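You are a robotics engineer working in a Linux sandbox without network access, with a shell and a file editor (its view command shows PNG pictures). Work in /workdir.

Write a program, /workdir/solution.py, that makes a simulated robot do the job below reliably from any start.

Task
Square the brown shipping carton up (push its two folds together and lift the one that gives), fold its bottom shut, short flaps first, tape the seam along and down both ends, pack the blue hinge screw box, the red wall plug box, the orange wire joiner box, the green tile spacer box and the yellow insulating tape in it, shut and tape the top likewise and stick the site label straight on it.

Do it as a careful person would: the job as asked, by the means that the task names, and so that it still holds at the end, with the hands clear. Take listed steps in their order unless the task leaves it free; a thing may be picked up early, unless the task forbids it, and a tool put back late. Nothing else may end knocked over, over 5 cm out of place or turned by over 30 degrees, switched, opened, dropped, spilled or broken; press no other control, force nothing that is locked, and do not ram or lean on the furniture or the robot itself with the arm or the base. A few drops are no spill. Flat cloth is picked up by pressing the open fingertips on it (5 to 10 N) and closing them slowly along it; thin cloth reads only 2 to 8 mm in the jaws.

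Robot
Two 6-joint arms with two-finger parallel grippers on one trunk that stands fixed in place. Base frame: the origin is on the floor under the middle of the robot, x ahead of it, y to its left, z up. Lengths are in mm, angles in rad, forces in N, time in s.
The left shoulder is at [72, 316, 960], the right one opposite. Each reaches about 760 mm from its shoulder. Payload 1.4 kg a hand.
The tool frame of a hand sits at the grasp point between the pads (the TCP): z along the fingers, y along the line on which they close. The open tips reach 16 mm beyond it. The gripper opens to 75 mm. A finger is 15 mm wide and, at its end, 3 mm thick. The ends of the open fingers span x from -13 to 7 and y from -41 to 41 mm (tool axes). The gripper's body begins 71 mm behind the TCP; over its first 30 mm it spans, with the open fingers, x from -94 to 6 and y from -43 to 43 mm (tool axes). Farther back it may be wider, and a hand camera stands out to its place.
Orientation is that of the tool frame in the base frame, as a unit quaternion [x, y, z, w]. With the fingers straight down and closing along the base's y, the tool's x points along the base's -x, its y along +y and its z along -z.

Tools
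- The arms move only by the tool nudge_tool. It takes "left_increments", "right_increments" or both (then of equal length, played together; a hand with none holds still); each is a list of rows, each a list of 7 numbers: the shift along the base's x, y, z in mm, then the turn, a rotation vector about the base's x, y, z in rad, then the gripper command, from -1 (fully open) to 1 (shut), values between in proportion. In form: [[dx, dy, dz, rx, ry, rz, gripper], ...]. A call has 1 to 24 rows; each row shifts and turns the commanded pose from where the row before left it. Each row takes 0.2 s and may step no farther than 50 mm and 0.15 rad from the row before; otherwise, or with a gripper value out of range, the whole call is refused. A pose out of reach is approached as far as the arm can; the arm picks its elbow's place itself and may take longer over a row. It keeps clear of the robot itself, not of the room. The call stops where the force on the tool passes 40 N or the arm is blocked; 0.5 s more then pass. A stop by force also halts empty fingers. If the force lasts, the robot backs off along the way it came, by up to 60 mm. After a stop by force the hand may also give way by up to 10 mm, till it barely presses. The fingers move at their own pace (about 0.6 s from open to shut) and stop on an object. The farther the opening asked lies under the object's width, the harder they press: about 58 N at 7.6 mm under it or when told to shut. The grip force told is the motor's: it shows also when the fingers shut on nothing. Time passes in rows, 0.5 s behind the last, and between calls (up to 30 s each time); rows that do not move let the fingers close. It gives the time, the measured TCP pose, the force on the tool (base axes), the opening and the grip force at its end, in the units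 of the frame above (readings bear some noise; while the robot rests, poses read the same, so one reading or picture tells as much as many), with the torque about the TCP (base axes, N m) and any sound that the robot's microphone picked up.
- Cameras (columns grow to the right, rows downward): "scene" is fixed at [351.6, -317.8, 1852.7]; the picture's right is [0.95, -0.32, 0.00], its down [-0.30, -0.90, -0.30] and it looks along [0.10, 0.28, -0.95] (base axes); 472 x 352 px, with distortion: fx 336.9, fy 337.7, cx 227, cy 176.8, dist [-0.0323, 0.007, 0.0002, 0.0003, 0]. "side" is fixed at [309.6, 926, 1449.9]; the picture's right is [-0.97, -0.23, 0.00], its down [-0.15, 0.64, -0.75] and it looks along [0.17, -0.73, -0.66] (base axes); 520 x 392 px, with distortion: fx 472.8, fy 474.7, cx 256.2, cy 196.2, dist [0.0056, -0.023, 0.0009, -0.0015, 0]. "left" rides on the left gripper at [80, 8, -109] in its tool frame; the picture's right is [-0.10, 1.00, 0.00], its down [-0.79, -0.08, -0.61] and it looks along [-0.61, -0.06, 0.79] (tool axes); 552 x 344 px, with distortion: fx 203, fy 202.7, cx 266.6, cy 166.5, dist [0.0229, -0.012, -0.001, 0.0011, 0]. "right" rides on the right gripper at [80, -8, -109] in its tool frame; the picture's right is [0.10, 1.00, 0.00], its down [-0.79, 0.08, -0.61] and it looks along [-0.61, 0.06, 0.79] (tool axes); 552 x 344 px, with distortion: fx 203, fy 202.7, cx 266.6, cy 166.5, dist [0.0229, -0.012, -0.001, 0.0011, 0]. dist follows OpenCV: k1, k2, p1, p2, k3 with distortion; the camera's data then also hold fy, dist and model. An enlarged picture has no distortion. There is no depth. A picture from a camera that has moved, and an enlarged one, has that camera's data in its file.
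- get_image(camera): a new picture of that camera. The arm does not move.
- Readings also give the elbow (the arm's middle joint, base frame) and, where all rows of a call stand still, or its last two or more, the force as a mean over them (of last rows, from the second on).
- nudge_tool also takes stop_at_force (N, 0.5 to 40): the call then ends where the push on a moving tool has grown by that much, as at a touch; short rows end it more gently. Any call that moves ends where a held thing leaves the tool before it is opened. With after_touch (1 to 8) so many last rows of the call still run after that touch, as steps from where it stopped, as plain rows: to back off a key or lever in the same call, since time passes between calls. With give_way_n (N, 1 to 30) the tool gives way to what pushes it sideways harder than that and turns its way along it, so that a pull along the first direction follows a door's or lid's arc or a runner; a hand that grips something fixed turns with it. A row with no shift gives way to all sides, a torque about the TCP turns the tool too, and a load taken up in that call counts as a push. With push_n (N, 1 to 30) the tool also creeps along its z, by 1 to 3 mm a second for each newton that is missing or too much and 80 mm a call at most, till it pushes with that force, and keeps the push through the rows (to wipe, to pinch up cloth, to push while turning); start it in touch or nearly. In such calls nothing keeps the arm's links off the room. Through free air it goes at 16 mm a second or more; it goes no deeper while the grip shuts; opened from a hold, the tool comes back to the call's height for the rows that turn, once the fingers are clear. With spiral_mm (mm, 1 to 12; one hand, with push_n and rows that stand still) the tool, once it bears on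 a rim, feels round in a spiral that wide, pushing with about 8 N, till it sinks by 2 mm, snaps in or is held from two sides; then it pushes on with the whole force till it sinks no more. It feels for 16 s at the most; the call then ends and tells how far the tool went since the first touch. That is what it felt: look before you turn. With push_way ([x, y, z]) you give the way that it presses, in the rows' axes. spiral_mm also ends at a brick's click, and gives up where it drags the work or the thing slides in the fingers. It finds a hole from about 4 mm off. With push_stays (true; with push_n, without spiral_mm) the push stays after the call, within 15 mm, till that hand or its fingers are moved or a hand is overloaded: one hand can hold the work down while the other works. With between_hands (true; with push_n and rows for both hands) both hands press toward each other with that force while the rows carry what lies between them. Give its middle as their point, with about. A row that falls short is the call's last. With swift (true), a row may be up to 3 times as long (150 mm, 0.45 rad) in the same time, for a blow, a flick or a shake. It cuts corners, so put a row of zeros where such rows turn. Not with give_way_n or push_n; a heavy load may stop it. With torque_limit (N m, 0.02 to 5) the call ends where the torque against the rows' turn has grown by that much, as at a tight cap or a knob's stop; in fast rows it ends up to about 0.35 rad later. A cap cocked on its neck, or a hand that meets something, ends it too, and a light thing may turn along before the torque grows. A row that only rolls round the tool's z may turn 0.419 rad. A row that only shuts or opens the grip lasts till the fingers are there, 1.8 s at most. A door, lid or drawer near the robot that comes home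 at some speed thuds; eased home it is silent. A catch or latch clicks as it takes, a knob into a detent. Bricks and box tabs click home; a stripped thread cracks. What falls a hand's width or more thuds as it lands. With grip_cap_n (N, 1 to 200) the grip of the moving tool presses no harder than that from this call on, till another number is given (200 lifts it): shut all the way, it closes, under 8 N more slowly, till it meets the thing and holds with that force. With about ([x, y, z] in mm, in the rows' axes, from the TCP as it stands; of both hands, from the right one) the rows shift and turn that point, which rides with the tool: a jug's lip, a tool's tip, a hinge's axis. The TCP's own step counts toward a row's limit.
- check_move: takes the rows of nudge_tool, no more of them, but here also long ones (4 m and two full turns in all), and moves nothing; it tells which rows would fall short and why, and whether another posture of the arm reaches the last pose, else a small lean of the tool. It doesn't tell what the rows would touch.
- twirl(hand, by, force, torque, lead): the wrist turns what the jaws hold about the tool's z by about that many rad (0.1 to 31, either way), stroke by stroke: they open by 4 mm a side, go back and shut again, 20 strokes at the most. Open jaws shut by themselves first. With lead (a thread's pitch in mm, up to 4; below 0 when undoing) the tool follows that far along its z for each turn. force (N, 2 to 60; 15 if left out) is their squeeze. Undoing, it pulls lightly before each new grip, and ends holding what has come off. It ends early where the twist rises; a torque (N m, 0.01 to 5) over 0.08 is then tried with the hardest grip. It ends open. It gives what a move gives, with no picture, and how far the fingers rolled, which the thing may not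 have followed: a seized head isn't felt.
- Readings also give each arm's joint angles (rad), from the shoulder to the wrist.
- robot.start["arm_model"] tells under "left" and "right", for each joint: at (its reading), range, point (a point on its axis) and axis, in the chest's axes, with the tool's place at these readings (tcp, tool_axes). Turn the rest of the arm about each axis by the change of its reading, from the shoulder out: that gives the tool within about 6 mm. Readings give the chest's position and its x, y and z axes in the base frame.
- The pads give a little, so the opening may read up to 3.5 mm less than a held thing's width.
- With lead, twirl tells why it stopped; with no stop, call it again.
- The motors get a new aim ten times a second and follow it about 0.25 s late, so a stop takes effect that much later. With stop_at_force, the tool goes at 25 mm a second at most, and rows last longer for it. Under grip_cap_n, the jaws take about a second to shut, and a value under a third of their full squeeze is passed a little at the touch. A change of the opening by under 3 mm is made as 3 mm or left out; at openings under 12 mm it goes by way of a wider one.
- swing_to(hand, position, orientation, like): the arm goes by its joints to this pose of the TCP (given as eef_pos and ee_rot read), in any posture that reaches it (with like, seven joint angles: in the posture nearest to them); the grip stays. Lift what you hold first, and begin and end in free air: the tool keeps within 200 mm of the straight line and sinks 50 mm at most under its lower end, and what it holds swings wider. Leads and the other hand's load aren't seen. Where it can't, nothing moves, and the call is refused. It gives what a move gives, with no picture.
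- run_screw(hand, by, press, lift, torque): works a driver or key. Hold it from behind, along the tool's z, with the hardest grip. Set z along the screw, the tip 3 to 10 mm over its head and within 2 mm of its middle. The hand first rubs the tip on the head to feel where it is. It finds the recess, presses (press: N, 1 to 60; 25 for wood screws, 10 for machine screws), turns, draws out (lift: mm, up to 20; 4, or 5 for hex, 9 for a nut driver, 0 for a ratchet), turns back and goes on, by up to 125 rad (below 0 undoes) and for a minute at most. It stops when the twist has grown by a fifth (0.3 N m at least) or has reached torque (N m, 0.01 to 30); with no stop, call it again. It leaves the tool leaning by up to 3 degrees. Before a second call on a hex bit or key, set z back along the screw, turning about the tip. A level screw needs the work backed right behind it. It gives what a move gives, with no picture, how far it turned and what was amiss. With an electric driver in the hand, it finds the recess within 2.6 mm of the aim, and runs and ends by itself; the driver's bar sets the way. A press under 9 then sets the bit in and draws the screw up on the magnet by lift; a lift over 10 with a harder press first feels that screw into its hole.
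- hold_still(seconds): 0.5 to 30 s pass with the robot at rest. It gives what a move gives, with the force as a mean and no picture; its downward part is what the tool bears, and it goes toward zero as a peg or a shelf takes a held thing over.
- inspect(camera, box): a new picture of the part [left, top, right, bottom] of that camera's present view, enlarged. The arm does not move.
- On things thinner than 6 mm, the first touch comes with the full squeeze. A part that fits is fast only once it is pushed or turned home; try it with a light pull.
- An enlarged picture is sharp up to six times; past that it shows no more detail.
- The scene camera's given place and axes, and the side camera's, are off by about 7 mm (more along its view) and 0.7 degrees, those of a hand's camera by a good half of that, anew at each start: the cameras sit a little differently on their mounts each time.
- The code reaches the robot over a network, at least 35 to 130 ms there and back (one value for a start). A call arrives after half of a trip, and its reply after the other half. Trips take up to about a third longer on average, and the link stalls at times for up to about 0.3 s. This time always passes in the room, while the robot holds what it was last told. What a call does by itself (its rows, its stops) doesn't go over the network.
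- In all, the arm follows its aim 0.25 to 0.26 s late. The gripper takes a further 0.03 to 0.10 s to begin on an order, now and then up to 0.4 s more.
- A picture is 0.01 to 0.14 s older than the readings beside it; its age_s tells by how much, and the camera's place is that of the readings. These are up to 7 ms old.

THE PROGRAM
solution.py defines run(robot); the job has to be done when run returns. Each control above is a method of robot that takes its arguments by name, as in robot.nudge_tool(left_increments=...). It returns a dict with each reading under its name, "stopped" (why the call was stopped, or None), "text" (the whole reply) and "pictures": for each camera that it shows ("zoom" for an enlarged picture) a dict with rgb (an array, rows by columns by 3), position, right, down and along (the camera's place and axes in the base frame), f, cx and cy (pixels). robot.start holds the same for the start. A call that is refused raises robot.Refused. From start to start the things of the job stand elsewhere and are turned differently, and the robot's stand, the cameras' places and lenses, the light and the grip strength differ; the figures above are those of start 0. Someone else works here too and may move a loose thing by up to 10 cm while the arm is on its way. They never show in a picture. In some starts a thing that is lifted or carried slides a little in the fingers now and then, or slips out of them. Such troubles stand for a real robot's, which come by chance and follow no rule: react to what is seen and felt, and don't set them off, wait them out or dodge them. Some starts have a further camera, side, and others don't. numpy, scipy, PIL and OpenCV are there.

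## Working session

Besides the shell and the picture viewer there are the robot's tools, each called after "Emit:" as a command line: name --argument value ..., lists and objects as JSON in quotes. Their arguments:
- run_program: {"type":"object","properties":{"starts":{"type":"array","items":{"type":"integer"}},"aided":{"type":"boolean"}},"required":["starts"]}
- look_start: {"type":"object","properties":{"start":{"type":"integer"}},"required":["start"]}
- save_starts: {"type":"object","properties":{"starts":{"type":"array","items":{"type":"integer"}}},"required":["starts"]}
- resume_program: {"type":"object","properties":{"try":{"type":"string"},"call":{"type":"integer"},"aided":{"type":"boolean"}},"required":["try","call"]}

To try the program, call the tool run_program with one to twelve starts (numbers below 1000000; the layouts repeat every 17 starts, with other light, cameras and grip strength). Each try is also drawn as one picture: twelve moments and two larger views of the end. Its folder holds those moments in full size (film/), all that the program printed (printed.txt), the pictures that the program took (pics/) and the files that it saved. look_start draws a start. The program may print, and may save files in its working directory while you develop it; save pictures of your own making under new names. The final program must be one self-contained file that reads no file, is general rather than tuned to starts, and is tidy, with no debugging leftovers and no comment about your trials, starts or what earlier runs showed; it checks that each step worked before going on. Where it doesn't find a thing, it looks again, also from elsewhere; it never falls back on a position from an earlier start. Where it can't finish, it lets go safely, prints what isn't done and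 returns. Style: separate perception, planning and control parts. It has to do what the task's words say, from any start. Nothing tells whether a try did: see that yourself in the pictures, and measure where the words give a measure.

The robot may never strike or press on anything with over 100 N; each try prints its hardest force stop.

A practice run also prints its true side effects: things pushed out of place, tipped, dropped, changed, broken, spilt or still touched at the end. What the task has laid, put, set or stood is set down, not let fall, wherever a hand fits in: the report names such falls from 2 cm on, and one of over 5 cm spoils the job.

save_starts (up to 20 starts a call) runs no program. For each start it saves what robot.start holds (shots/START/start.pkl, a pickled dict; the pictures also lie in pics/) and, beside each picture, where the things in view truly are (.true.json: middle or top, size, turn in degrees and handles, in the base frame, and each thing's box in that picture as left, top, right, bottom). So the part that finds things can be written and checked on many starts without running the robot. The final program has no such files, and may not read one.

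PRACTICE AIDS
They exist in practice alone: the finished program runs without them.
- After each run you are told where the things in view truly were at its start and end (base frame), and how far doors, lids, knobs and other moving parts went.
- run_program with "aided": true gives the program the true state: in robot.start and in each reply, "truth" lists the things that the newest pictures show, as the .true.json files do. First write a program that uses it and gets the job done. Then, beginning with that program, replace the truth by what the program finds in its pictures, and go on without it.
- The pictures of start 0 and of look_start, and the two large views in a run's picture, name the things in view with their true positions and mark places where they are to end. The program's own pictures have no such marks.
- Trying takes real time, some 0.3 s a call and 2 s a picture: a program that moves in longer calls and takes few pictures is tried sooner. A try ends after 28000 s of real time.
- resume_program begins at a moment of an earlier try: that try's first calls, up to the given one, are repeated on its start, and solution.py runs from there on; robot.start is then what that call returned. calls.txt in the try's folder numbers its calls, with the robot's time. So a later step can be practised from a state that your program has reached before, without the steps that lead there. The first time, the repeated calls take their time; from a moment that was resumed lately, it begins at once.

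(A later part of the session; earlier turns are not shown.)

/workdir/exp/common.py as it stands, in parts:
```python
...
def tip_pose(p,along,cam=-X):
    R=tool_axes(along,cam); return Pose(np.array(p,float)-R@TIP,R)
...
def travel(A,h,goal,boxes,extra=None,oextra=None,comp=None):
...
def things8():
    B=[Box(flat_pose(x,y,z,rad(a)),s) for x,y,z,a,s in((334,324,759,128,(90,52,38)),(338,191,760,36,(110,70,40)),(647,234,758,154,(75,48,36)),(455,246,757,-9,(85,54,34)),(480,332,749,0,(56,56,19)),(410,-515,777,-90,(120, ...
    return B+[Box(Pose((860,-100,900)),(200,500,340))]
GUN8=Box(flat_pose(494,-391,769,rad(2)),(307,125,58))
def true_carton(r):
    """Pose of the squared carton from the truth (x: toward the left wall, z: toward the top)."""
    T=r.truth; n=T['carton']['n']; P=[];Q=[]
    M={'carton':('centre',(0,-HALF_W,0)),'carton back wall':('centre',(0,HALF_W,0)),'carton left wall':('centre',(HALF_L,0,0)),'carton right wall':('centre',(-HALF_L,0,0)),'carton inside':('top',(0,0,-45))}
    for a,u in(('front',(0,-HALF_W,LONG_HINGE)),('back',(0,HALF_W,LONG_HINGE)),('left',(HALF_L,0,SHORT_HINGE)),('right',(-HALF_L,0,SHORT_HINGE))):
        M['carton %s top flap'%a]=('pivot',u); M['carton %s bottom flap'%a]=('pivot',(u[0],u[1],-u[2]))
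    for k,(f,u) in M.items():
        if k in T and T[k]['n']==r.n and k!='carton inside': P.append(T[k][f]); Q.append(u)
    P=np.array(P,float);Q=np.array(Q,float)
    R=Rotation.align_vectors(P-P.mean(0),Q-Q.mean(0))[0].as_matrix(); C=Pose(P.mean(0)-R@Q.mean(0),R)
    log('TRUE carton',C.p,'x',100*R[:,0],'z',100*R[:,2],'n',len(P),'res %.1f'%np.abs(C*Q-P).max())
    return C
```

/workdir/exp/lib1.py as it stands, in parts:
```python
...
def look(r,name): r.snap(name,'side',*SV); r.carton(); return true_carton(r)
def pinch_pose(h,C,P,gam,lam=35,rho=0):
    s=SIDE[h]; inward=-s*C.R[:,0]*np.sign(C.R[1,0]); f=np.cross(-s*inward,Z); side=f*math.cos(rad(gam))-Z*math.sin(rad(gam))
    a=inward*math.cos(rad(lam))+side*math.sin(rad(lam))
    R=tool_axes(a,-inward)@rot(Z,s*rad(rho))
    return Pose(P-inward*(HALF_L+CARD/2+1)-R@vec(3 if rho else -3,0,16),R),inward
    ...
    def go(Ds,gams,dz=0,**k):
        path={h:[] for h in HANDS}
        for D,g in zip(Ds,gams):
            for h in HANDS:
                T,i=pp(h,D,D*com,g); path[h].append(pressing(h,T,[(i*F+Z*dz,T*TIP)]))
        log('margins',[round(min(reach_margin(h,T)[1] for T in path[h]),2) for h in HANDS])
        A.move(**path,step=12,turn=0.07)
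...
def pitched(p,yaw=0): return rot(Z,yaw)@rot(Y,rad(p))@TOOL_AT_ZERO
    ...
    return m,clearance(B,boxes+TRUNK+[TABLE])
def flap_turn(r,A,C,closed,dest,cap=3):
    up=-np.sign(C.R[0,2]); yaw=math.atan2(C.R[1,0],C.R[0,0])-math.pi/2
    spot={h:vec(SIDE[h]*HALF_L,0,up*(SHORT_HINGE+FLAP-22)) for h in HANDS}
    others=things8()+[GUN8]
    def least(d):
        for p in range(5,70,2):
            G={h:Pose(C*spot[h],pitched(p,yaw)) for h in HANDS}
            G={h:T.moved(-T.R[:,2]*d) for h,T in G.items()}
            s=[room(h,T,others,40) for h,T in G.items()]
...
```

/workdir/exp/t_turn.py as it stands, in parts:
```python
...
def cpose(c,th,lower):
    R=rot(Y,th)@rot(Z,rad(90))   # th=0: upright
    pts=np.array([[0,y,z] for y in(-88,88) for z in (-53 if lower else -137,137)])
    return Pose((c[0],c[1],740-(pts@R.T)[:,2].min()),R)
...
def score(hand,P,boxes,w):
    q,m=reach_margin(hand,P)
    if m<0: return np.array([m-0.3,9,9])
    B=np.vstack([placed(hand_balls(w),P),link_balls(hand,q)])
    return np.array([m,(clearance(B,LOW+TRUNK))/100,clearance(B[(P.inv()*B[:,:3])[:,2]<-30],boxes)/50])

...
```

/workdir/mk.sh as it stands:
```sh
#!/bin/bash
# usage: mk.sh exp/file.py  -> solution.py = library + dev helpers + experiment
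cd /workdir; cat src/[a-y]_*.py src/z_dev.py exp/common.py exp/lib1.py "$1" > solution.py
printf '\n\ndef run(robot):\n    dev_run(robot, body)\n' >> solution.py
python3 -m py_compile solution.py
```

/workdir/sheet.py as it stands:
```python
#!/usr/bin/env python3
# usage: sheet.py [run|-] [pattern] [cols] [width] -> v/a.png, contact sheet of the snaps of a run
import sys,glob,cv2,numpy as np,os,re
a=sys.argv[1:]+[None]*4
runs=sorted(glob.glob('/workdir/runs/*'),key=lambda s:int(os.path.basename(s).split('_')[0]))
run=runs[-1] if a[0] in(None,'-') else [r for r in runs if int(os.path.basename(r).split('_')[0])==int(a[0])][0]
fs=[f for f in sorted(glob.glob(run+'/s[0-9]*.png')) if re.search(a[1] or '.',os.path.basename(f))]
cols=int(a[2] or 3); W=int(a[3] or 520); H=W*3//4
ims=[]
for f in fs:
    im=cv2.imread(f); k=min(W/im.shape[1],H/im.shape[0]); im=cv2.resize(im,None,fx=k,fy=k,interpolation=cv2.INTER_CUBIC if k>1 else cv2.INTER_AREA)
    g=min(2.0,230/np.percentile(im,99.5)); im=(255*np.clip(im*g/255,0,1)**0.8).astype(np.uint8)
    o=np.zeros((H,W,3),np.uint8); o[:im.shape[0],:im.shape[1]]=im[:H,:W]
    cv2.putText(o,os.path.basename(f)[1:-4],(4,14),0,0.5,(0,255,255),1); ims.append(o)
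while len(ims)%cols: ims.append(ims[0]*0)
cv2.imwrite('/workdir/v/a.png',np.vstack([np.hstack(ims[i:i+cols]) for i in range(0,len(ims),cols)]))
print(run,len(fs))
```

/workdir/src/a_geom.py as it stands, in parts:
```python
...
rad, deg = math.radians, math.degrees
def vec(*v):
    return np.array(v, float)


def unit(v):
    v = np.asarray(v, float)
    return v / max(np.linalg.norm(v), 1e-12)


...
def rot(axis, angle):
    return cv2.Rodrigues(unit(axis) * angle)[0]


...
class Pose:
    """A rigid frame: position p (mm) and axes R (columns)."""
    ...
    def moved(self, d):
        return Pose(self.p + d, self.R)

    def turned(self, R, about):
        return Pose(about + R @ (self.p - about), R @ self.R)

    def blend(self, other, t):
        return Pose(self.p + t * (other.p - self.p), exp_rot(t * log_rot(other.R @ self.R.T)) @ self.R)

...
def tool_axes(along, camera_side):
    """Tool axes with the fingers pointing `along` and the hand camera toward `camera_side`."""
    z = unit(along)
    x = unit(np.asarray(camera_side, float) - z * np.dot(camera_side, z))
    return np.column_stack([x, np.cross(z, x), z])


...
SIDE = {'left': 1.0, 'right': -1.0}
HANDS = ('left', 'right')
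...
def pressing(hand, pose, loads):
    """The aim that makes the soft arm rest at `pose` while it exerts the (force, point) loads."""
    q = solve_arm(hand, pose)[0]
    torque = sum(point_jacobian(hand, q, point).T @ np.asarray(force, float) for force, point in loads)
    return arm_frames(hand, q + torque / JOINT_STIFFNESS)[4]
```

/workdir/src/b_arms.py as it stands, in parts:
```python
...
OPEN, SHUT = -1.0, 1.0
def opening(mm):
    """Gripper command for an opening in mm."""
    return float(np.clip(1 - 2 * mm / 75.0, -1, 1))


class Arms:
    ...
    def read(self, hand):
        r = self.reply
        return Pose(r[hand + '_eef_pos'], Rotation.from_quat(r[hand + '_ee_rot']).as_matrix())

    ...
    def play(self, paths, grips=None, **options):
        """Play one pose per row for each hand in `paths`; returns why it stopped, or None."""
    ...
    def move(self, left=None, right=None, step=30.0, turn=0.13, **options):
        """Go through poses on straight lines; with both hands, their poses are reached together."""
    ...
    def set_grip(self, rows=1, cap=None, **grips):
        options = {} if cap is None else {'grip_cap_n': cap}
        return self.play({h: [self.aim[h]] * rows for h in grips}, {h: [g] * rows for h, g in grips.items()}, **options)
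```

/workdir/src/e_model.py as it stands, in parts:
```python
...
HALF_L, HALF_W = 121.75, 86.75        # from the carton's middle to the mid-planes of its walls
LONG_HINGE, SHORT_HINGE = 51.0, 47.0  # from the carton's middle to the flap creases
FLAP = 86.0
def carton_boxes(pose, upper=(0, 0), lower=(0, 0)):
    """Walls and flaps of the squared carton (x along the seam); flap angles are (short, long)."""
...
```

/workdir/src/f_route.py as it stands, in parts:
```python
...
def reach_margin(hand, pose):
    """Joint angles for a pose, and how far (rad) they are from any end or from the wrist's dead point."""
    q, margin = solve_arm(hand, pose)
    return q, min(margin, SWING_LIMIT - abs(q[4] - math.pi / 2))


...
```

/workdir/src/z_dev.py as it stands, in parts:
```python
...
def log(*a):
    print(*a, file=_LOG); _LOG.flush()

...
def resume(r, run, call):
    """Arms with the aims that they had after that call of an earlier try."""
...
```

Emit:
resume_program --try "024_start8" --call 61 --aided true

```text
start 8: the program ran to its end; ended at 152 s after 22 calls; force stops 0; side effects: none; picture: runs/029_start8/film.png
truly, at the start (base frame, mm): brown shipping carton middle [470.0, 0.0, 742.0], turned -90.0 degrees; blue hinge screw box middle [334.0, 324.0, 759.0], turned 128.0 degrees; brown shipping carton inside top [425.0, 0.0, 828.0], turned -90.0 degrees; red wall plug box middle [338.0, 191.0, 760.0], turned 36.0 degrees; orange wire joiner box middle [647.0, 234.0, 758.0], turned 154.0 degrees; green tile spacer box middle [455.0, 246.0, 757.0], turned -9.0 degrees; yellow insulating tape middle [480.0, 332.0, 749.0], turned 23.0 degrees; site label middle [390.0, -515.0, 815.0], turned -90.0 degrees; brown shipping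 carton back bottom flap middle [376.0, -170.0, 752.0], turned to 0.0 degrees (shut 90.0, open 0.0); brown shipping carton front bottom flap middle [376.0, 0.0, 742.0], turned to 0.0 degrees (shut 90.0, open 0.0); brown shipping carton back wall middle [470.0, -170.0, 752.0], turned to 178.0 degrees (shut 90.0, open 0.0); brown shipping carton left bottom flap middle [380.0, 35.0, 749.0], turned to 0.0 degrees (shut 90.0, open 0.0); brown shipping carton left wall middle [470.0, 35.0, 749.0], turned to 2.0 degrees (shut 90.0, open 0.0); brown shipping carton back top flap middle [564.0, -170.0, 752.0], turned to 0.0 degrees (shut 90.0, open 0.0); brown shipping carton right top flap middle [560.0, -205.0, 745.0], turned to -0.0 degrees (shut 90.0, open 0.0); brown shipping carton left top flap middle [560.0, 35.0, 749.0], turned to 0.0 degrees (shut 90.0, open 0.0)
truly, at the end (base frame, mm): brown shipping carton middle [519.0, 12.0, 742.0], turned -88.0 degrees; blue hinge screw box middle [334.0, 324.0, 759.0], turned 128.0 degrees; red wall plug box middle [337.0, 193.0, 760.0], turned 35.0 degrees; orange wire joiner box middle [647.0, 234.0, 758.0], turned 154.0 degrees; green tile spacer box middle [455.0, 246.0, 757.0], turned -9.0 degrees; yellow insulating tape middle [480.0, 332.0, 749.0], turned 23.0 degrees; site label middle [390.0, -515.0, 815.0], turned -90.0 degrees; brown shipping carton back bottom flap middle [425.0, 2.0, 914.0], turned to 1.4 degrees (shut 90.0, open 0.0); brown shipping carton back wall middle [519.0, 6.0, 915.0], turned to 92.0 degrees (shut 90.0, open 0.0); brown shipping carton right bottom flap middle [434.0, -116.0, 828.0], turned to 0.0 degrees (shut 90.0, open 0.0); brown shipping carton left bottom flap middle [424.0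, 127.0, 829.0], turned to 0.6 degrees (shut 90.0, open 0.0); brown shipping carton left wall middle [514.0, 131.0, 829.0], turned to 88.0 degrees (shut 90.0, open 0.0); brown shipping carton right wall middle [524.0, -112.0, 829.0], turned to 88.0 degrees (shut 90.0, open 0.0); brown shipping carton back top flap middle [613.0, 11.0, 915.0], turned to 0.0 degrees (shut 90.0, open 0.0); brown shipping carton left top flap middle [604.0, 135.0, 829.0], turned to 0.0 degrees (shut 90.0, open 0.0); brown shipping carton right top flap middle [614.0, -108.0, 828.0], turned to 0.0 degrees (shut 90.0, open 0.0)
truly, parts that move: brown shipping carton back bottom flap turns from 90 (shut) to 0 (open) degrees: 0 at the start, -0.1 to 1.4 on the way, 1.4 at the end; brown shipping carton front bottom flap turns from 90 (shut) to 0 (open) degrees: 0 at the start, 0 to 0 on the way, 0 at the end; brown shipping carton back wall turns from 90 (shut) to 0 (open) degrees: 178 at the start, 89.4 to 178 on the way, 92 at the end; brown shipping carton left bottom flap turns from 90 (shut) to 0 (open) degrees: 0 at the start, 0 to 1.3 on the way, 0.6 at the end; brown shipping carton left wall turns from 90 (shut) to 0 (open) degrees: 2 at the start, 2 to 90.6 on the way, 88 at the end; brown shipping carton back top flap turns from 90 (shut) to 0 (open) degrees: 0 at the start, 0 to 0 on the way, 0 at the end; brown shipping carton right top flap turns from 90 (shut) to 0 (open) degrees: -0 at the start, -0 to -0 on the way, 0 at the end; brown shipping carton left top flap turns from 90 (shut) to 0 (open) degrees: 0 at the start, 0 to 0 on the way, 0 at the end
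```

```bash
cd /workdir; ./lg | cut -c1-220; ./sheet.py - . 4 400
```

```text
CARTON carton [477.0, 8.0, 742.0] yaw -89.0 tilt 0 bbf=-0.1 btf=0 bw=89.4 lbf=1.3 ltf=0 lw=90.6 rbf=0 rtf=0 rw=90.6
TRUE carton [476.9 9.3 828.8] x [-1.5 100. -0.3] z [100. 1.5 -0.1] n 10 res 1.0
p0 19 47
 #64 t101 nudge L [488.5 174. 860.6] F[0.2 0.7 0.8] w40.3 R [493.5 -155.8 863.3] F[0.6 -0.3 -0.1] w40.1
 travel left clear 26 -> 10 margin 0.58
 #65 t116 nudge L [368.7 64.5 959.6] F[0.9 -1.1 1.7] w40.3 R [493.3 -155.9 863. ] F[0.8 -0.3 0.1] w40.1
 #66 t121 nudge L [300.8 121.7 872. ] F[-0.4 -0.4 -0.2] w40.3 R [493.2 -156. 862.8] F[0.6 -0.5 1. ] w40.1
 #67 t123 nudge L [321.9 129.3 873.3] F[0.8 -1.1 0.9] w40.3 R [493.2 -156. 862.8] F[-0.2 0.3 0.7] w40.1
 travel right clear 27 -> 10 margin 0.62
 #68 t132 nudge L [321.6 129.3 873. ] F[0.7 -0.9 0.6] w40.3 R [325.4 -114.4 875.9] F[0.6 0.4 0.9] w40.1
 #69 t134 nudge L [365.6 128.5 829.1] F[0.4 -0.9 -0.9] w40.3 R [368.6 -114.3 829.1] F[1.7 0.8 -0.6] w40.1
CARTON carton [519.0, 12.0, 742.0] yaw -87.0 tilt 0 bbf=1.4 bw=90.3 fbf=0 lbf=1.3 ltf=0 lw=89.7 rbf=0 rtf=0 rw=89.7
TRUE carton [518.8 11.6 828.6] x [-4.6 99.9 0.4] z [99.9 4.6 0. ] n 10 res 0.8
 #71 t138 nudge L [364.9 128.6 829.3] F[0.2 -0.2 -0.1] w0.0 R [367.8 -114.6 828.2] F[0. 0. 0.2] w0.9
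CARTON carton [519.0, 12.0, 742.0] yaw -88.0 tilt 0 bbf=1.4 bw=91.9 fbf=0 lbf=0.6 ltf=0 lw=88.1 rbf=0 rtf=0 rw=88.1
TRUE carton [518.9 9.5 828.6] x [-4.2 99.9 0.9] z [99.9 4.2 0.1] n 10 res 1.8
rigid 60
 #73 t143 nudge L [395.5 111.7 1020.7] F[-3. 1.1 -2. ] w0.0 R [395. -131.4 1019.6] F[-2.3 -1.1 -1.9] w0.9
CARTON carton [519.0, 12.0, 742.0] yaw -88.0 tilt 0 bbf=1.4 btf=0 bw=92 lbf=0.6 ltf=0 lw=88 rbf=0 rtf=0 rw=88
TRUE carton [518.9 9. 828.6] x [-4.3 99.9 1. ] z [99.9 4.3 0.1] n 10 res 2.2
 #75 t144 nudge L [449.3 110.6 1019.3] F[-3.9 1.1 -1.9] w0.0 R [449.1 -132.4 1021.5] F[-4.6 -1.3 -3.2] w0.9
CARTON carton [519.0, 12.0, 742.0] yaw -88.0 tilt 0 bbf=1.4 btf=0 bw=92 lbf=0.6 ltf=0 lw=88 rbf=0 rtf=0 rw=88
TRUE carton [518.9 9. 828.6] x [-4.3 99.9 1. ] z [99.9 4.3 0.1] n 10 res 2.2
 #77 t146 nudge L [449.3 110.5 1019.4] F[-1.8 0.8 -0.9] w0.0 R [449.3 -132.5 1021.7] F[-1.4 -0.4 -0.7] w0.9
CARTON carton [519.0, 12.0, 742.0] yaw -88.0 tilt 0 bbf=1.4 btf=0 bw=92 lbf=0.6 ltf=0 lw=88 rbf=0 rtf=0 rw=88
TRUE carton [518.9 9. 828.6] x [-4.3 99.9 1. ] z [99.9 4.3 0.1] n 10 res 2.2
 #79 t149 nudge L [449.6 111. 989.1] F[-0.7 0.1 -1.4] w0.0 R [450.5 -131.5 989.7] F[0.6 0.2 0.6] w0.9
CARTON carton [519.0, 12.0, 742.0] yaw -88.0 tilt 0 bbf=1.4 btf=0 bw=92 lbf=0.6 ltf=0 lw=88 rbf=0 rtf=0 rw=88
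TRUE carton [518.9 9. 828.6] x [-4.3 99.9 1. ] z [99.9 4.3 0.1] n 10 res 2.2
 #81 t151 nudge L [450.3 110.8 988.4] F[-1.8 0.9 -1. ] w30.0 R [450.4 -131.3 989.5] F[-0.9 -0.2 -0.5] w29.9
 #82 t152 nudge L [420. 111.8 1029.9] F[2.8 -1.9 2.5] w30.0 R [418.5 -131.6 1029.5] F[3.2 1.1 1. ] w29.9
CARTON carton [519.0, 12.0, 742.0] yaw -88.0 tilt 0 bbf=1.4 btf=0 bw=92 lbf=0.6 ltf=0 lw=88 rbf=0 rtf=0 rw=88
TRUE carton [518.9 9. 828.6] x [-4.3 99.9 1. ] z [99.9 4.3 0.1] n 10 res 2.2
/workdir/runs/029_start8 8
```

```bash
cd /workdir; cat > exp/h3.py <<'E'
def body(r):
    A=resume(r,24,61)
    C=look(r,'a')
    T={h:pinch_pose(h,C,C*vec(0,10,0),50,33,180) for h in HANDS}
    A.move(**{h:t.moved(-i*15) for h,(t,i) in T.items()})
    A.move(**{h:t.moved(i*2) for h,(t,i) in T.items()},step=8)
    z=[[0,0,0,0,0,0,opening(44)]]; u=[[0,0,5,0,0,0,opening(44)]]
    ab=list(map(float,C*vec(0,10,0)-A.read('right').p))
    A.reply=r.nudge_tool(left_increments=z*8+u*5,right_increments=z*8+u*5,between_hands=True,push_n=6,about=ab)
    log(A.reply['text'])
    look(r,'b')
E
./mk.sh exp/h3.py && echo ok
```

```text
ok
```

Emit:
resume_program --try "024_start8" --call 61 --aided true

```text
start 8: the program ran to its end; ended at 106 s after 6 calls; force stops 0; side effects: px carton right is still touched; px carton left is still touched; picture: runs/030_start8/film.png
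truly, at the start (base frame, mm): brown shipping carton middle [470.0, 0.0, 742.0], turned -90.0 degrees; blue hinge screw box middle [334.0, 324.0, 759.0], turned 128.0 degrees; brown shipping carton inside top [425.0, 0.0, 828.0], turned -90.0 degrees; red wall plug box middle [338.0, 191.0, 760.0], turned 36.0 degrees; orange wire joiner box middle [647.0, 234.0, 758.0], turned 154.0 degrees; green tile spacer box middle [455.0, 246.0, 757.0], turned -9.0 degrees; yellow insulating tape middle [480.0, 332.0, 749.0], turned 23.0 degrees; site label middle [390.0, -515.0, 815.0], turned -90.0 degrees; brown shipping carton back bottom flap middle [376.0, -170.0, 752.0], turned to 0.0 degrees (shut 90.0, open 0.0); brown shipping carton front bottom flap middle [376.0, 0.0, 742.0], turned to 0.0 degrees (shut 90.0, open 0.0); brown shipping carton back wall middle [470.0, -170.0, 752.0], turned to 178.0 degrees (shut 90.0, open 0.0); brown shipping carton left bottom flap middle [380.0, 35.0, 749.0], turned to 0.0 degrees (shut 90.0, open 0.0); brown shipping carton left wall middle [470.0, 35.0, 749.0], turned to 2.0 degrees (shut 90.0, open 0.0); brown shipping carton back top flap middle [564.0, -170.0, 752.0], turned to 0.0 degrees (shut 90.0, open 0.0); brown shipping carton right top flap middle [560.0, -205.0, 745.0], turned to -0.0 degrees (shut 90.0, open 0.0); brown shipping carton left top flap middle [560.0, 35.0, 749.0], turned to 0.0 degrees (shut 90.0, open 0.0)
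truly, at the end (base frame, mm): brown shipping carton middle [477.0, 9.0, 742.0], turned -88.0 degrees; blue hinge screw box middle [334.0, 324.0, 759.0], turned 128.0 degrees; brown shipping carton inside top [433.0, 7.0, 828.0], turned -88.0 degrees; red wall plug box middle [337.0, 193.0, 760.0], turned 35.0 degrees; orange wire joiner box middle [647.0, 234.0, 758.0], turned 154.0 degrees; green tile spacer box middle [455.0, 246.0, 757.0], turned -9.0 degrees; yellow insulating tape middle [480.0, 332.0, 749.0], turned 23.0 degrees; site label middle [390.0, -515.0, 815.0], turned -90.0 degrees; brown shipping carton right wall middle [481.0, -112.0, 829.0], turned to 90.4 degrees (shut 90.0, open 0.0); brown shipping carton left wall middle [474.0, 131.0, 829.0], turned to 90.4 degrees (shut 90.0, open 0.0); brown shipping carton right top flap middle [571.0, -110.0, 829.0], turned to 0.0 degrees (shut 90.0, open 0.0); brown shipping carton left top flap middle [564.0, 134.0, 829.0], turned to 0.0 degrees (shut 90.0, open 0.0); brown shipping carton right bottom flap middle [391.0, -115.0, 829.0], turned to 0.0 degrees (shut 90.0, open 0.0); brown shipping carton left bottom flap middle [384.0, 128.0, 829.0], turned to 1.3 degrees (shut 90.0, open 0.0); brown shipping carton back wall middle [477.0, 10.0, 915.0], turned to 89.6 degrees (shut 90.0, open 0.0); brown shipping carton back top flap middle [571.0, 13.0, 915.0], turned to 0.0 degrees (shut 90.0, open 0.0)
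truly, parts that move: brown shipping carton back bottom flap turns from 90 (shut) to 0 (open) degrees: 0 at the start, -0.1 to 0 on the way, -0.1 at the end; brown shipping carton front bottom flap turns from 90 (shut) to 0 (open) degrees: 0 at the start, 0 to 0 on the way, 0 at the end; brown shipping carton back wall turns from 90 (shut) to 0 (open) degrees: 178 at the start, 89.4 to 178 on the way, 89.6 at the end; brown shipping carton left bottom flap turns from 90 (shut) to 0 (open) degrees: 0 at the start, 0 to 1.3 on the way, 1.3 at the end; brown shipping carton left wall turns from 90 (shut) to 0 (open) degrees: 2 at the start, 2 to 90.6 on the way, 90.4 at the end; brown shipping carton back top flap turns from 90 (shut) to 0 (open) degrees: 0 at the start, 0 to 0 on the way, 0 at the end; brown shipping carton right top flap turns from 90 (shut) to 0 (open) degrees: -0 at the start, -0 to -0 on the way, 0 at the end; brown shipping carton left top flap turns from 90 (shut) to 0 (open) degrees: 0 at the start, 0 to 0 on the way, 0 at the end
```

```bash
cd /workdir; ./lg | cut -c1-260 | grep -v 'joint ang\|elbow\|chest\|_grip\|torque'
```

```text
CARTON carton [477.0, 8.0, 742.0] yaw -89.0 tilt 0 bbf=-0.1 btf=0 bw=89.4 lbf=1.3 ltf=0 lw=90.6 rbf=0 rtf=0 rw=90.6
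TRUE carton [476.9 9.3 828.8] x [-1.5 100. -0.3] z [100. 1.5 -0.1] n 10 res 1.0
 #64 t101 nudge L [469. 165.1 841.7] F[-0.5 0.4 -1. ] w44.3 R [472.5 -146. 840.9] F[0.8 0. -0.5] w44.2
 #65 t103 nudge L [470.5 147.8 841.8] F[1.6 1.5 0.3] w44.3 R [476.4 -130.1 842.9] F[0.4 -1.5 -0.2] w44.2
 #66 t106 nudge L [479. 146.3 861.8] F[1.9 5.4 -0.4] w44.3 R [484.7 -128.2 863.7] F[-0.1 -5.1 -2.1] w44.2
time_s: 105.9
left_eef_pos: [479.0, 146.3, 861.8]
left_ee_rot: [-0.489, 0.691, -0.526, -0.077]
left_wrist_force: [1.9, 5.4, -0.4]
right_eef_pos: [484.7, -128.2, 863.7]
right_ee_rot: [0.477, 0.701, 0.523, -0.087]
right_wrist_force: [-0.1, -5.1, -2.1]
left joints allow a turn about the tool's z of: [3.84, -0.349]
right joints allow a turn about the tool's z of: [0.349, -3.84]
CARTON carton [477.0, 9.0, 742.0] yaw -88.0 tilt 0 bbf=-0.1 btf=0 bw=89.6 lbf=1.3 ltf=0 lw=90.4 rbf=0 rtf=0 rw=90.4
TRUE carton [477.4 9.5 828.8] x [-2.8 100. -0.1] z [100. 2.8 -0.1] n 10 res 0.8
```

```bash
cd /workdir; cat > exp/t_turn3.py <<'E'
exec(open('exp/t_turn.py').read().split('for c in ((450')[0])
def flap_hand(h,C,up,psi,cam,along,depth=14):
    # C: carton; flap on the side `side` (upper at start), at end `up`
    side=1 if up<0 else -1
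    a=vec(math.sin(rad(psi)),0,-up*math.cos(rad(psi))); c=cam*np.cross(a,Y)
    return C*Pose((along,side*HALF_W,up*(LONG_HINGE+FLAP-depth)),tool_axes(a,c))
for t0,cl,up in((90,0,-1),(270,1,1)):
  for h in ('left',):
    for cam in(1,-1):
      for psi in(0,-20,-35,-50,-65):
        for along in (0,40):
          st=[xc for xc in range(380,560,10) if min(score(h,(lambda T:T.moved(-T.R[:,2]*d))(flap_hand(h,cpose((xc,0),rad(t0),cl),up,psi,cam,along)),[],30)[:2].min() for d in(0,45))>0.1]
          en=[max([0]+[a for a in range(30,130,2) if reach_margin(h,(lambda T:Pose(T.p,rot(Y,rad(a-90))@T.R))(flap_hand(h,cpose((xc,0),rad(t0+90),cl),up,psi,cam,along)))[1]>0.06]) for xc in(400,450,500)]
          mid=[max([0]+[a for a in range(30,130,2) if reach_margin(h,(lambda T:Pose(T.p+Z*10,rot(Y,rad(a-60))@T.R))(flap_hand(h,cpose((xc,0),rad(t0+60),cl),up,psi,cam,along)))[1]>0.06]) for xc in(400,450,500)]
          print(t0,h,'cam',cam,'psi',psi,along,'start xc>=',st[:1],'max hand turn at 60:',mid,'at 90:',en)
E
python3 exp/t_turn3.py
```

```text
90 left cam 1 psi 0 0 start xc>= [] max hand turn at 60: [0, 0, 34] at 90: [30, 38, 46]
90 left cam 1 psi 0 40 start xc>= [] max hand turn at 60: [0, 34, 44] at 90: [38, 52, 62]
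90 left cam 1 psi -20 0 start xc>= [] max hand turn at 60: [38, 50, 64] at 90: [54, 78, 66]
90 left cam 1 psi -20 40 start xc>= [] max hand turn at 60: [54, 82, 76] at 90: [90, 82, 70]
90 left cam 1 psi -35 0 start xc>= [] max hand turn at 60: [52, 64, 84] at 90: [72, 88, 72]
90 left cam 1 psi -35 40 start xc>= [] max hand turn at 60: [100, 92, 84] at 90: [98, 90, 74]
90 left cam 1 psi -50 0 start xc>= [] max hand turn at 60: [56, 64, 76] at 90: [68, 82, 80]
90 left cam 1 psi -50 40 start xc>= [] max hand turn at 60: [114, 104, 94] at 90: [110, 100, 82]
90 left cam 1 psi -65 0 start xc>= [] max hand turn at 60: [48, 54, 58] at 90: [56, 60, 66]
90 left cam 1 psi -65 40 start xc>= [] max hand turn at 60: [64, 72, 84] at 90: [78, 92, 92]
90 left cam -1 psi 0 0 start xc>= [] max hand turn at 60: [60, 54, 46] at 90: [62, 52, 44]
90 left cam -1 psi 0 40 start xc>= [] max hand turn at 60: [66, 60, 54] at 90: [68, 60, 50]
90 left cam -1 psi -20 0 start xc>= [] max hand turn at 60: [76, 70, 60] at 90: [76, 66, 56]
90 left cam -1 psi -20 40 start xc>= [] max hand turn at 60: [80, 74, 66] at 90: [80, 72, 60]
90 left cam -1 psi -35 0 start xc>= [] max hand turn at 60: [90, 80, 70] at 90: [86, 74, 64]
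90 left cam -1 psi -35 40 start xc>= [] max hand turn at 60: [90, 82, 74] at 90: [90, 78, 68]
90 left cam -1 psi -50 0 start xc>= [] max hand turn at 60: [106, 94, 80] at 90: [98, 84, 72]
90 left cam -1 psi -50 40 start xc>= [] max hand turn at 60: [104, 94, 82] at 90: [100, 86, 74]
90 left cam -1 psi -65 0 start xc>= [] max hand turn at 60: [128, 116, 94] at 90: [118, 98, 80]
90 left cam -1 psi -65 40 start xc>= [] max hand turn at 60: [124, 112, 96] at 90: [116, 98, 82]
270 left cam 1 psi 0 0 start xc>= [] max hand turn at 60: [74, 68, 58] at 90: [74, 62, 52]
270 left cam 1 psi 0 40 start xc>= [] max hand turn at 60: [80, 74, 66] at 90: [80, 70, 60]
270 left cam 1 psi -20 0 start xc>= [] max hand turn at 60: [90, 82, 72] at 90: [88, 76, 66]
270 left cam 1 psi -20 40 start xc>= [] max hand turn at 60: [94, 86, 78] at 90: [92, 82, 70]
270 left cam 1 psi -35 0 start xc>= [] max hand turn at 60: [104, 94, 82] at 90: [98, 86, 74]
270 left cam 1 psi -35 40 start xc>= [] max hand turn at 60: [104, 96, 86] at 90: [102, 90, 78]
270 left cam 1 psi -50 0 start xc>= [] max hand turn at 60: [120, 108, 92] at 90: [110, 96, 82]
270 left cam 1 psi -50 40 start xc>= [] max hand turn at 60: [116, 106, 94] at 90: [112, 98, 84]
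270 left cam 1 psi -65 0 start xc>= [] max hand turn at 60: [128, 128, 110] at 90: [128, 110, 90]
270 left cam 1 psi -65 40 start xc>= [] max hand turn at 60: [128, 124, 108] at 90: [128, 110, 92]
270 left cam -1 psi 0 0 start xc>= [] max hand turn at 60: [0, 0, 34] at 90: [30, 38, 46]
270 left cam -1 psi 0 40 start xc>= [] max hand turn at 60: [0, 34, 44] at 90: [38, 52, 70]
270 left cam -1 psi -20 0 start xc>= [] max hand turn at 60: [38, 50, 64] at 90: [54, 88, 76]
270 left cam -1 psi -20 40 start xc>= [] max hand turn at 60: [102, 94, 86] at 90: [100, 92, 78]
270 left cam -1 psi -35 0 start xc>= [] max hand turn at 60: [52, 64, 94] at 90: [110, 98, 82]
270 left cam -1 psi -35 40 start xc>= [] max hand turn at 60: [112, 104, 96] at 90: [110, 100, 84]
270 left cam -1 psi -50 0 start xc>= [] max hand turn at 60: [56, 64, 76] at 90: [68, 82, 90]
270 left cam -1 psi -50 40 start xc>= [] max hand turn at 60: [126, 116, 106] at 90: [122, 110, 90]
270 left cam -1 psi -65 0 start xc>= [] max hand turn at 60: [48, 54, 58] at 90: [56, 60, 66]
270 left cam -1 psi -65 40 start xc>= [] max hand turn at 60: [64, 72, 84] at 90: [78, 126, 102]
```

```bash
cd /workdir; cat > exp/t_turn4.py <<'E'
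exec(open('exp/t_turn3.py').read().split('for t0,cl,up in')[0])
t0,cl,up,h=90,0,-1,'left'
for cam in(1,-1):
  for psi in(0,-35,-50,-65,-80):
    for tilt in (0,15):
      out=[]
      for xc in (420,460,500,540):
        T=flap_hand(h,cpose((xc,0),rad(t0),cl),up,psi,cam,20); T=T.turned(rot(Y,rad(tilt)),T.p); T=T.moved(-X*35)
        q,m=reach_margin(h,T); s=score(h,T,[],30)
        out.append('%5.2f %4.0f'%(m,s[1]*100))
      print(cam,psi,tilt,out,q*57.3)
E
python3 exp/t_turn4.py
```

```text
1 0 0 ['-0.36  900', '-0.32  900', '-0.26  900', '-0.18  900'] [ 56.6  38.8 149.7 -98.4 146.6  90. ]
1 0 15 ['-0.49  900', '-0.16  900', ' 0.02   22', ' 0.13   42'] [ 55.6  17.6 148.  -50.1 142.9 110.7]
1 -35 0 ['-0.74  900', '-0.57  900', '-0.41  900', '-0.27  900'] [  35.2   38.4  155.4 -103.7   90.2   90. ]
1 -35 15 ['-0.02  900', ' 0.04   -0', ' 0.12   16', ' 0.20   45'] [ 34.7  23.1 155.7 -76.5  88.8  98.5]
1 -50 0 ['-0.70  900', '-0.50  900', '-0.34  900', '-0.20  900'] [ 26.6  38.6 150.7 -99.4  66.6  90. ]
1 -50 15 ['-0.22  900', '-0.08  900', ' 0.04   34', ' 0.15   68'] [ 26.3  28.6 151.1 -79.2  65.7  97.2]
1 -65 0 ['-0.53  900', '-0.35  900', '-0.21  900', '-0.08  900'] [ 20.8  40.  142.8 -92.7  45.8  90. ]
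1 -65 15 ['-0.26  900', '-0.10  900', ' 0.03   55', ' 0.16   63'] [ 20.7  34.9 143.1 -79.1  45.3  97.4]
1 -80 0 ['-0.34  900', '-0.20  900', '-0.07  900', ' 0.05   56'] [ 17.9  42.8 132.4 -85.2  27.9  90. ]
1 -80 15 ['-0.26  900', '-0.10  900', ' 0.03   59', ' 0.16   57'] [ 17.9  41.9 132.6 -79.   27.7  99.9]
-1 0 0 ['-0.04  900', '-0.02  900', ' 0.02  -29', ' 0.07    4'] [ 64.3  43.2 130.9 -84.2 154.3 -90. ]
-1 0 15 [' 0.19  -36', ' 0.25   -6', ' 0.34   20', ' 0.42   45'] [ 63.5  27.6 127.9 -34.5 149.9 -62.5]
-1 -35 0 ['-0.42  900', '-0.37  900', '-0.30  900', '-0.22  900'] [  54.    38.5  152.  -100.5  109.   -90. ]
-1 -35 15 [' 0.20  -14', ' 0.24    3', ' 0.29   15', ' 0.32   28'] [ 53.   20.3 152.  -69.5 106.7 -77.5]
-1 -50 0 ['-0.61  900', '-0.51  900', '-0.40  900', '-0.28  900'] [  44.9   38.4  155.8 -104.2   84.9  -90. ]
-1 -50 15 [' 0.02  -13', ' 0.05    4', ' 0.11    8', ' 0.18   29'] [ 44.2  21.4 156.2 -77.9  83.3 -79.5]
-1 -65 0 ['-0.74  900', '-0.57  900', '-0.41  900', '-0.27  900'] [  34.9   38.4  155.3 -103.7   59.9  -90. ]
-1 -65 15 ['-0.25  900', '-0.14  900', '-0.03  900', ' 0.07   42'] [ 34.4  25.2 155.8 -83.7  58.9 -80.2]
-1 -80 0 ['-0.70  900', '-0.50  900', '-0.33  900', '-0.20  900'] [ 26.4  38.6 150.6 -99.2  36.4 -90. ]
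-1 -80 15 ['-0.42  900', '-0.26  900', '-0.12  900', ' 0.01   66'] [ 26.2  31.1 151.  -87.7  35.9 -78.8]
```

```bash
cd /workdir; python3 - <<'E'
s=open('exp/lib1.py').read()
s=s[:s.index('def flap_turn(')]+'''
def flap_turn(r,A,C,closed,dest,h='left',psi=-40,tilt=22,along=15):
    up=-np.sign(C.R[0,2]); side=np.sign(C.R[2,1]); yaw=math.atan2(C.R[1,0],C.R[0,0])-math.pi/2; s=SIDE[h]
    a=vec(math.sin(rad(psi))*s,0,-up*math.cos(rad(psi))); c=-s*X
    hinge=vec(0,side*HALF_W,up*LONG_HINGE)
    def hand(D,bend,back=0):
        T=Pose((s*along,side*HALF_W,up*(LONG_HINGE+FLAP-14+back)),tool_axes(a,c))
        return D*T.turned(rot(X,rad(bend)),hinge)
    boxes=things8()+[GUN8]+carton_boxes(C,lower=(rad(90),rad(90)) if closed else (0,0))
    A.set_grip(**{h:opening(50)})
    G=hand(C,tilt); G0=Pose(hand(C,0).p+Z*5,G.R)
    travel(A,h,G0.moved(-X*50+Z*10),boxes); A.go(h,G0,step=15); look(r,'pre')
    A.play({h:[G0.blend(G,t) for t in np.linspace(0,1,5)]},{h:[SHUT]*5},grip_cap_n=20); look(r,'grip')
    corners=np.array([[0,y,z] for y in(-88.5,88.5) for z in(-53 if closed else -137,137)])
    edge=corners[np.argmax((C*corners)@(X-Z))]
    def at(th,lift):
        t=min(1,th/60); R=rot(Z,-yaw*t)@rot(C.R[:,0],rad(th))@C.R
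        E=C*edge*(1-t)+t*vec(dest[0]-88.5,dest[1],740)
        return Pose(vec(E[0],E[1],740+lift)-R@edge,R)
    for th,lift,bend in((0,15,tilt),(15,15,tilt),(30,15,tilt),(45,15,tilt),(60,15,tilt),(68,0,15),(78,0,8),(90,0,0)):
        T=hand(at(th,lift),bend); log('th',th,'margin %.2f'%reach_margin(h,T)[1],'want',at(th,lift).p)
        A.go(h,pressing(h,T,[(Z*0.8,T.p)]),step=14,turn=0.08); look(r,'t%d'%th)
    A.set_grip(rows=3,**{h:opening(30)})
    A.go(h,A.aim[h].moved(vec(-5,10,45)).turned(rot(Y,rad(-10)),A.aim[h].p))
    return look(r,'free')
'''
open('exp/lib1.py','w').write(s)
E
cat > exp/h1.py <<'E'
def body(r):
    A=resume(r,24,61)
    C=look(r,'a')
    A.go('right',A.aim['right'].moved(vec(-20,-70,70)))
    C=flap_turn(r,A,C,0,(450,-10))
E
./mk.sh exp/h1.py && echo ok
```

```text
ok
```

Emit:
resume_program --try "024_start8" --call 61 --aided true

```text
start 8: the program ran to its end; ended at 130 s after 28 calls; force stops 0; side effects: none; picture: runs/031_start8/film.png
truly, at the start (base frame, mm): brown shipping carton middle [470.0, 0.0, 742.0], turned -90.0 degrees; blue hinge screw box middle [334.0, 324.0, 759.0], turned 128.0 degrees; brown shipping carton inside top [425.0, 0.0, 828.0], turned -90.0 degrees; red wall plug box middle [338.0, 191.0, 760.0], turned 36.0 degrees; orange wire joiner box middle [647.0, 234.0, 758.0], turned 154.0 degrees; green tile spacer box middle [455.0, 246.0, 757.0], turned -9.0 degrees; yellow insulating tape middle [480.0, 332.0, 749.0], turned 23.0 degrees; site label middle [390.0, -515.0, 815.0], turned -90.0 degrees; brown shipping carton back bottom flap middle [376.0, -170.0, 752.0], turned to 0.0 degrees (shut 90.0, open 0.0); brown shipping carton front bottom flap middle [376.0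, 0.0, 742.0], turned to 0.0 degrees (shut 90.0, open 0.0); brown shipping carton back wall middle [470.0, -170.0, 752.0], turned to 178.0 degrees (shut 90.0, open 0.0); brown shipping carton left bottom flap middle [380.0, 35.0, 749.0], turned to 0.0 degrees (shut 90.0, open 0.0); brown shipping carton left wall middle [470.0, 35.0, 749.0], turned to 2.0 degrees (shut 90.0, open 0.0); brown shipping carton back top flap middle [564.0, -170.0, 752.0], turned to 0.0 degrees (shut 90.0, open 0.0); brown shipping carton right top flap middle [560.0, -205.0, 745.0], turned to -0.0 degrees (shut 90.0, open 0.0); brown shipping carton left top flap middle [560.0, 35.0, 749.0], turned to 0.0 degrees (shut 90.0, open 0.0)
truly, at the end (base frame, mm): brown shipping carton middle [360.0, 2.0, 876.0], turned -83.0 degrees; blue hinge screw box middle [334.0, 324.0, 759.0], turned 128.0 degrees; brown shipping carton inside top [446.0, 12.0, 921.0], turned -83.0 degrees; red wall plug box middle [337.0, 193.0, 760.0], turned 35.0 degrees; orange wire joiner box middle [647.0, 234.0, 758.0], turned 154.0 degrees; green tile spacer box middle [455.0, 246.0, 757.0], turned -9.0 degrees; yellow insulating tape middle [480.0, 332.0, 749.0], turned 23.0 degrees; site label middle [390.0, -515.0, 815.0], turned -90.0 degrees; brown shipping carton back bottom flap middle [531.0, -20.0, 970.0], turned to 1.4 degrees (shut 90.0, open 0.0); brown shipping carton right bottom flap middle [459.0, -130.0, 966.0], turned to -0.1 degrees (shut 90.0, open 0.0); brown shipping carton right wall middle [459.0, -130.0, 876.0], turned to 75.9 degrees (shut 90.0, open 0.0); brown shipping carton left bottom flap middle [432.0, 113.0, 966.0], turned to -0.8 degrees (shut 90.0, open 0.0); brown shipping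 carton right top flap middle [459.0, -130.0, 787.0], turned to 0.0 degrees (shut 90.0, open 0.0); brown shipping carton back wall middle [532.0, -19.0, 876.0], turned to 104.1 degrees (shut 90.0, open 0.0); brown shipping carton front bottom flap middle [360.0, 2.0, 970.0], turned to 0.0 degrees (shut 90.0, open 0.0); brown shipping carton left wall middle [432.0, 112.0, 876.0], turned to 75.9 degrees (shut 90.0, open 0.0)
truly, parts that move: brown shipping carton back bottom flap turns from 90 (shut) to 0 (open) degrees: 0 at the start, -8.4 to 2.2 on the way, 1.4 at the end; brown shipping carton front bottom flap turns from 90 (shut) to 0 (open) degrees: 0 at the start, 0 to 0 on the way, 0 at the end; brown shipping carton back wall turns from 90 (shut) to 0 (open) degrees: 178 at the start, 89.4 to 178 on the way, 104.1 at the end; brown shipping carton left bottom flap turns from 90 (shut) to 0 (open) degrees: 0 at the start, -0.8 to 1.3 on the way, -0.8 at the end; brown shipping carton left wall turns from 90 (shut) to 0 (open) degrees: 2 at the start, 2 to 90.6 on the way, 75.9 at the end; brown shipping carton back top flap turns from 90 (shut) to 0 (open) degrees: 0 at the start, 0 to 0 on the way, 0 at the end; brown shipping carton right top flap turns from 90 (shut) to 0 (open) degrees: -0 at the start, -0 to -0 on the way, 0 at the end; brown shipping carton left top flap turns from 90 (shut) to 0 (open) degrees: 0 at the start, 0 to 0 on the way, 0 at the end
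```

```bash
cd /workdir; ./lg | cut -c1-220 | sed 's/ R \[.*w4[0-9.]*//'; ./sheet.py - . 4 400
```

```text
CARTON carton [477.0, 8.0, 742.0] yaw -89.0 tilt 0 bbf=-0.1 btf=0 bw=89.4 lbf=1.3 ltf=0 lw=90.6 rbf=0 rtf=0 rw=90.6
TRUE carton [476.9 9.3 828.8] x [-1.5 100. -0.3] z [100. 1.5 -0.1] n 10 res 1.0
 #64 t101 nudge L [489. 174.1 860.9] F[0.2 0.5 -0.2] w44.3
 #65 t102 nudge L [488.4 174.1 860.5] F[0.4 0.2 0.7] w50.3
 travel left clear 26 -> 31 margin 0.12
 #66 t108 nudge L [301.8 21.2 934.7] F[0. -1.8 -1.7] w50.3
 #67 t109 nudge L [351.6 22.8 920.4] F[-0.6 0. 0.1] w50.3
CARTON carton [484.0, 10.0, 742.0] yaw -92.0 tilt 0 bbf=-0.1 btf=0 bw=93.3 fbf=-0 lbf=1.3 lw=86.7 rbf=0 rtf=0 rw=86.7
TRUE carton [483.6 5.2 828.7] x [3.9 99.9 2. ] z [99.9 -3.9 0.3] n 10 res 3.1
 #69 t113 nudge L [358.6 22.2 944.4] F[-0.1 -1.5 -1. ] w4.3
CARTON carton [482.0, 15.0, 747.0] yaw -95.0 tilt 4 bbf=-8.4 bw=96 fbf=0 lbf=1.3 lw=84 rbf=0 rtf=0 rw=84
TRUE carton [487. 5.9 833.9] x [8.3 99.6 3.2] z [99.5 -8.1 -6.3] n 9 res 5.9
th 0 margin 0.27 want [476.9 9.3 843.6]
 #71 t115 nudge L [359.8 21.7 962.4] F[-0.3 -0.3 -1. ] w3.6
CARTON carton [470.0, 16.0, 758.0] yaw -94.0 tilt 8 bbf=-7.6 bw=96.1 fbf=0 lbf=1.2 lw=83.9 rbf=0 rtf=0 rw=83.9
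TRUE carton [481.4 6.9 844.3] x [8. 99.7 2.3] z [98.8 -7.6 -13.5] n 9 res 6.3
th 15 margin 0.14 want [441.4 4.9 876. ]
 #73 t117 nudge L [359.2 17.3 1021.1] F[0.7 0.5 -1.2] w3.5
CARTON carton [413.0, 11.0, 795.0] yaw -94.0 tilt 23 bbf=-7.5 bw=96.6 fbf=0 lbf=1.2 lw=83.4 rbf=0 rtf=0 rw=83.4
TRUE carton [446.2 1.5 875.5] x [8.7 99.6 -0.3] z [92.1 -8.1 -38.2] n 9 res 6.9
th 30 margin 0.05 want [413.3 0.4 900.2]
 #75 t119 nudge L [369.9 13.8 1063.6] F[-0.8 0.7 -1.6] w3.4
CARTON carton [358.0, 6.0, 832.0] yaw -94.0 tilt 40 bbf=-7.1 bw=96.8 fbf=0 lbf=1.2 lw=83.2 rbf=0 rtf=0 rw=83.2
TRUE carton [412.9 -3.6 899.3] x [9.1 99.5 -3. ] z [77.1 -8.9 -63. ] n 9 res 7.1
th 45 margin -0.00 want [390.4 -4.4 914.5]
 #77 t120 nudge L [387.6 11.8 1079. ] F[-2.9 0.5 -2.2] w3.2
CARTON carton [305.0, 4.0, 863.0] yaw -93.0 tilt 58 bbf=-6.3 btf=0 bw=96.8 fbf=0 lbf=1.1 rbf=0 rtf=0 rw=83.2
TRUE carton [378.9 -6.9 910.2] x [9.9 99.4 -5.5] z [53.9 -10. -83.6] n 9 res 6.3
th 60 margin -0.02 want [369.7 -9.6 917.9]
 #79 t122 nudge L [393.9 12.1 1077.9] F[-2.3 0.4 -3. ] w3.2 left hand out of reach, approached as far as the arm can: row 2 (row 2: joint 6 at its end (1 is at the shoulder);
CARTON carton [295.0, 5.0, 869.0] yaw -93.0 tilt 62 bbf=-6.2 bw=96.8 fbf=0 lbf=1.1 lw=83.2 rbf=0 rtf=0 rw=83.2
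TRUE carton [371.2 -5.4 910.2] x [7.6 99.5 -6.2] z [46.9 -9.1 -87.8] n 9 res 7.1
th 68 margin 0.01 want [392.3 -9.6 900.2]
 #81 t124 nudge L [447.8 5. 1069.7] F[-1.2 0.3 1. ] w3.2
CARTON carton [317.0, 10.0, 883.0] yaw -91.0 tilt 73 bbf=-5.5 btf=0 bw=104.4 fbf=0 lbf=1.2 rbf=0 rtf=0 rw=75.6
TRUE carton [400.2 -10.1 909.9] x [11.5 98.7 -11.1] z [29.9 -14.1 -94.4] n 9 res 14.1
th 78 margin 0.05 want [419.7 -9.6 892.4]
 #83 t125 nudge L [492.4 4.1 1054.2] F[-5.2 1.7 2.5] w3.4
CARTON carton [339.0, 12.0, 889.0] yaw -89.0 tilt 82 bbf=-3.9 btf=0 bw=106.7 fbf=0 lbf=1.2 rbf=0 rtf=0 rw=73.3
TRUE carton [425.1 -10.9 903.7] x [10.2 98.5 -13.9] z [15.2 -15.3 -97.6] n 9 res 16.4
th 90 margin 0.09 want [450.1 -9.7 877. ]
 #85 t127 nudge L [535.5 4.6 1028.5] F[-5.5 1.1 2.4] w3.3
CARTON carton [364.0, 13.0, 894.0] yaw -89.0 tilt 93 bbf=2.2 bw=106 fbf=0 lbf=0.8 lw=74 rbf=0 rtf=0 rw=74
TRUE carton [449.2 -9.1 893.5] x [6.3 98.5 -16.1] z [-3. -15.9 -98.7] n 9 res 16.3
 #87 t129 nudge L [535.6 4.9 1031.4] F[-1.7 0.2 -0.2] w30.2
 #88 t130 nudge L [524.9 12. 1051.4] F[-3.4 0.9 -1.4] w30.2
CARTON carton [360.0, 2.0, 876.0] yaw -83.0 tilt 90 bbf=1.4 bw=104.1 fbf=0 lbf=-0.8 lw=75.9 rbf=-0.1 rtf=0 rw=75.9
TRUE carton [446.9 -8.7 876.1] x [-4.2 99.9 -0.1] z [1.3 0. -100. ] n 9 res 14.3
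/workdir/runs/031_start8 12
```

```bash
cd /workdir
python3 - <<'E'
s=open('exp/common.py').read()
s=s.replace("    log('TRUE carton'","""    if len(P)>=6:
        M=np.linalg.lstsq(np.c_[Q,np.ones(len(Q))],P,rcond=None)[0]; C.u,C.v=unit(M[0]),unit(M[1]); C.shear=deg(math.asin(C.u@C.v))
    else: C.u,C.v,C.shear=R[:,0],R[:,1],0
    log('TRUE carton shear %.0f'%C.shear""")
open('exp/common.py','w').write(s)
E
cat >> exp/lib1.py <<'E'
def upright(x,y,flipped,yaw=0):
    R=rot(Z,yaw)@(np.column_stack([Y,X,-Z]) if flipped else np.column_stack([Y,-X,Z]))
    return Pose((x,y,877 if flipped else 793),R)
def true_up(r,A,C,dest):
    top=C.p[2]+SHORT_HINGE+FLAP-14; yaw=math.atan2(C.v[1],C.v[0])
    G={h:Pose(vec(*(C.p+SIDE[h]*HALF_L*C.u)[:2],top),pitched(70,yaw)) for h in HANDS}
    boxes=things8()+[GUN8]+carton_boxes(C)
    A.set_grip(left=opening(40),right=opening(40))
    for h in HANDS: travel(A,h,G[h].moved(vec(-15,0,48)),boxes)
    A.move(**G,step=15); A.set_grip(rows=4,cap=25,left=SHUT,right=SHUT); look(r,'gripped')
    E={h:Pose((dest[0],dest[1]+SIDE[h]*HALF_L,top),pitched(70)) for h in HANDS}
    A.move(**{h:[G[h].moved(Z*8),E[h].moved(Z*8),E[h]] for h in HANDS},step=8,turn=0.06); look(r,'trued')
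    A.set_grip(rows=3,left=opening(30),right=opening(30))
    A.move(**{h:E[h].moved(vec(-15,0,48)) for h in HANDS})
    return look(r,'free')
E
cat > exp/h1.py <<'E'
def body(r):
    A=resume(r,31,89)
    C=look(r,'a')
    C=true_up(r,A,C,(450,-10))
    A.set_grip(left=SHUT,right=SHUT)
    hz=C.p[2]+SHORT_HINGE
    def tip(h,a,d=60,gap=2):
        i=-SIDE[h]*Y; u=Z*math.cos(rad(a))+i*math.sin(rad(a)); n=-i*math.cos(rad(a))+Z*math.sin(rad(a))
        lean=np.interp(a,[0,90,135],[50,30,22]); al=i*math.sin(rad(lean))-Z*math.cos(rad(lean))+X*0.2
        return tip_pose(vec(C.p[0],C.p[1],hz)-i*HALF_L+u*d+n*gap,al,-i)
    for h in HANDS: travel(A,h,tip(h,0,60,25),things8()+[GUN8]+carton_boxes(C))
    for a in (30,-10,60,0,90,0,110,0,130,0):
        a0=locals().get('a0',0)
        A.move(**{h:[tip(h,b,60,2 if a>a0 else 10) for b in np.linspace(a0,a,6)] for h in HANDS},step=20); a0=a
        look(r,'f%d'%a)
E
./mk.sh exp/h1.py && echo ok
```

```text
ok
```

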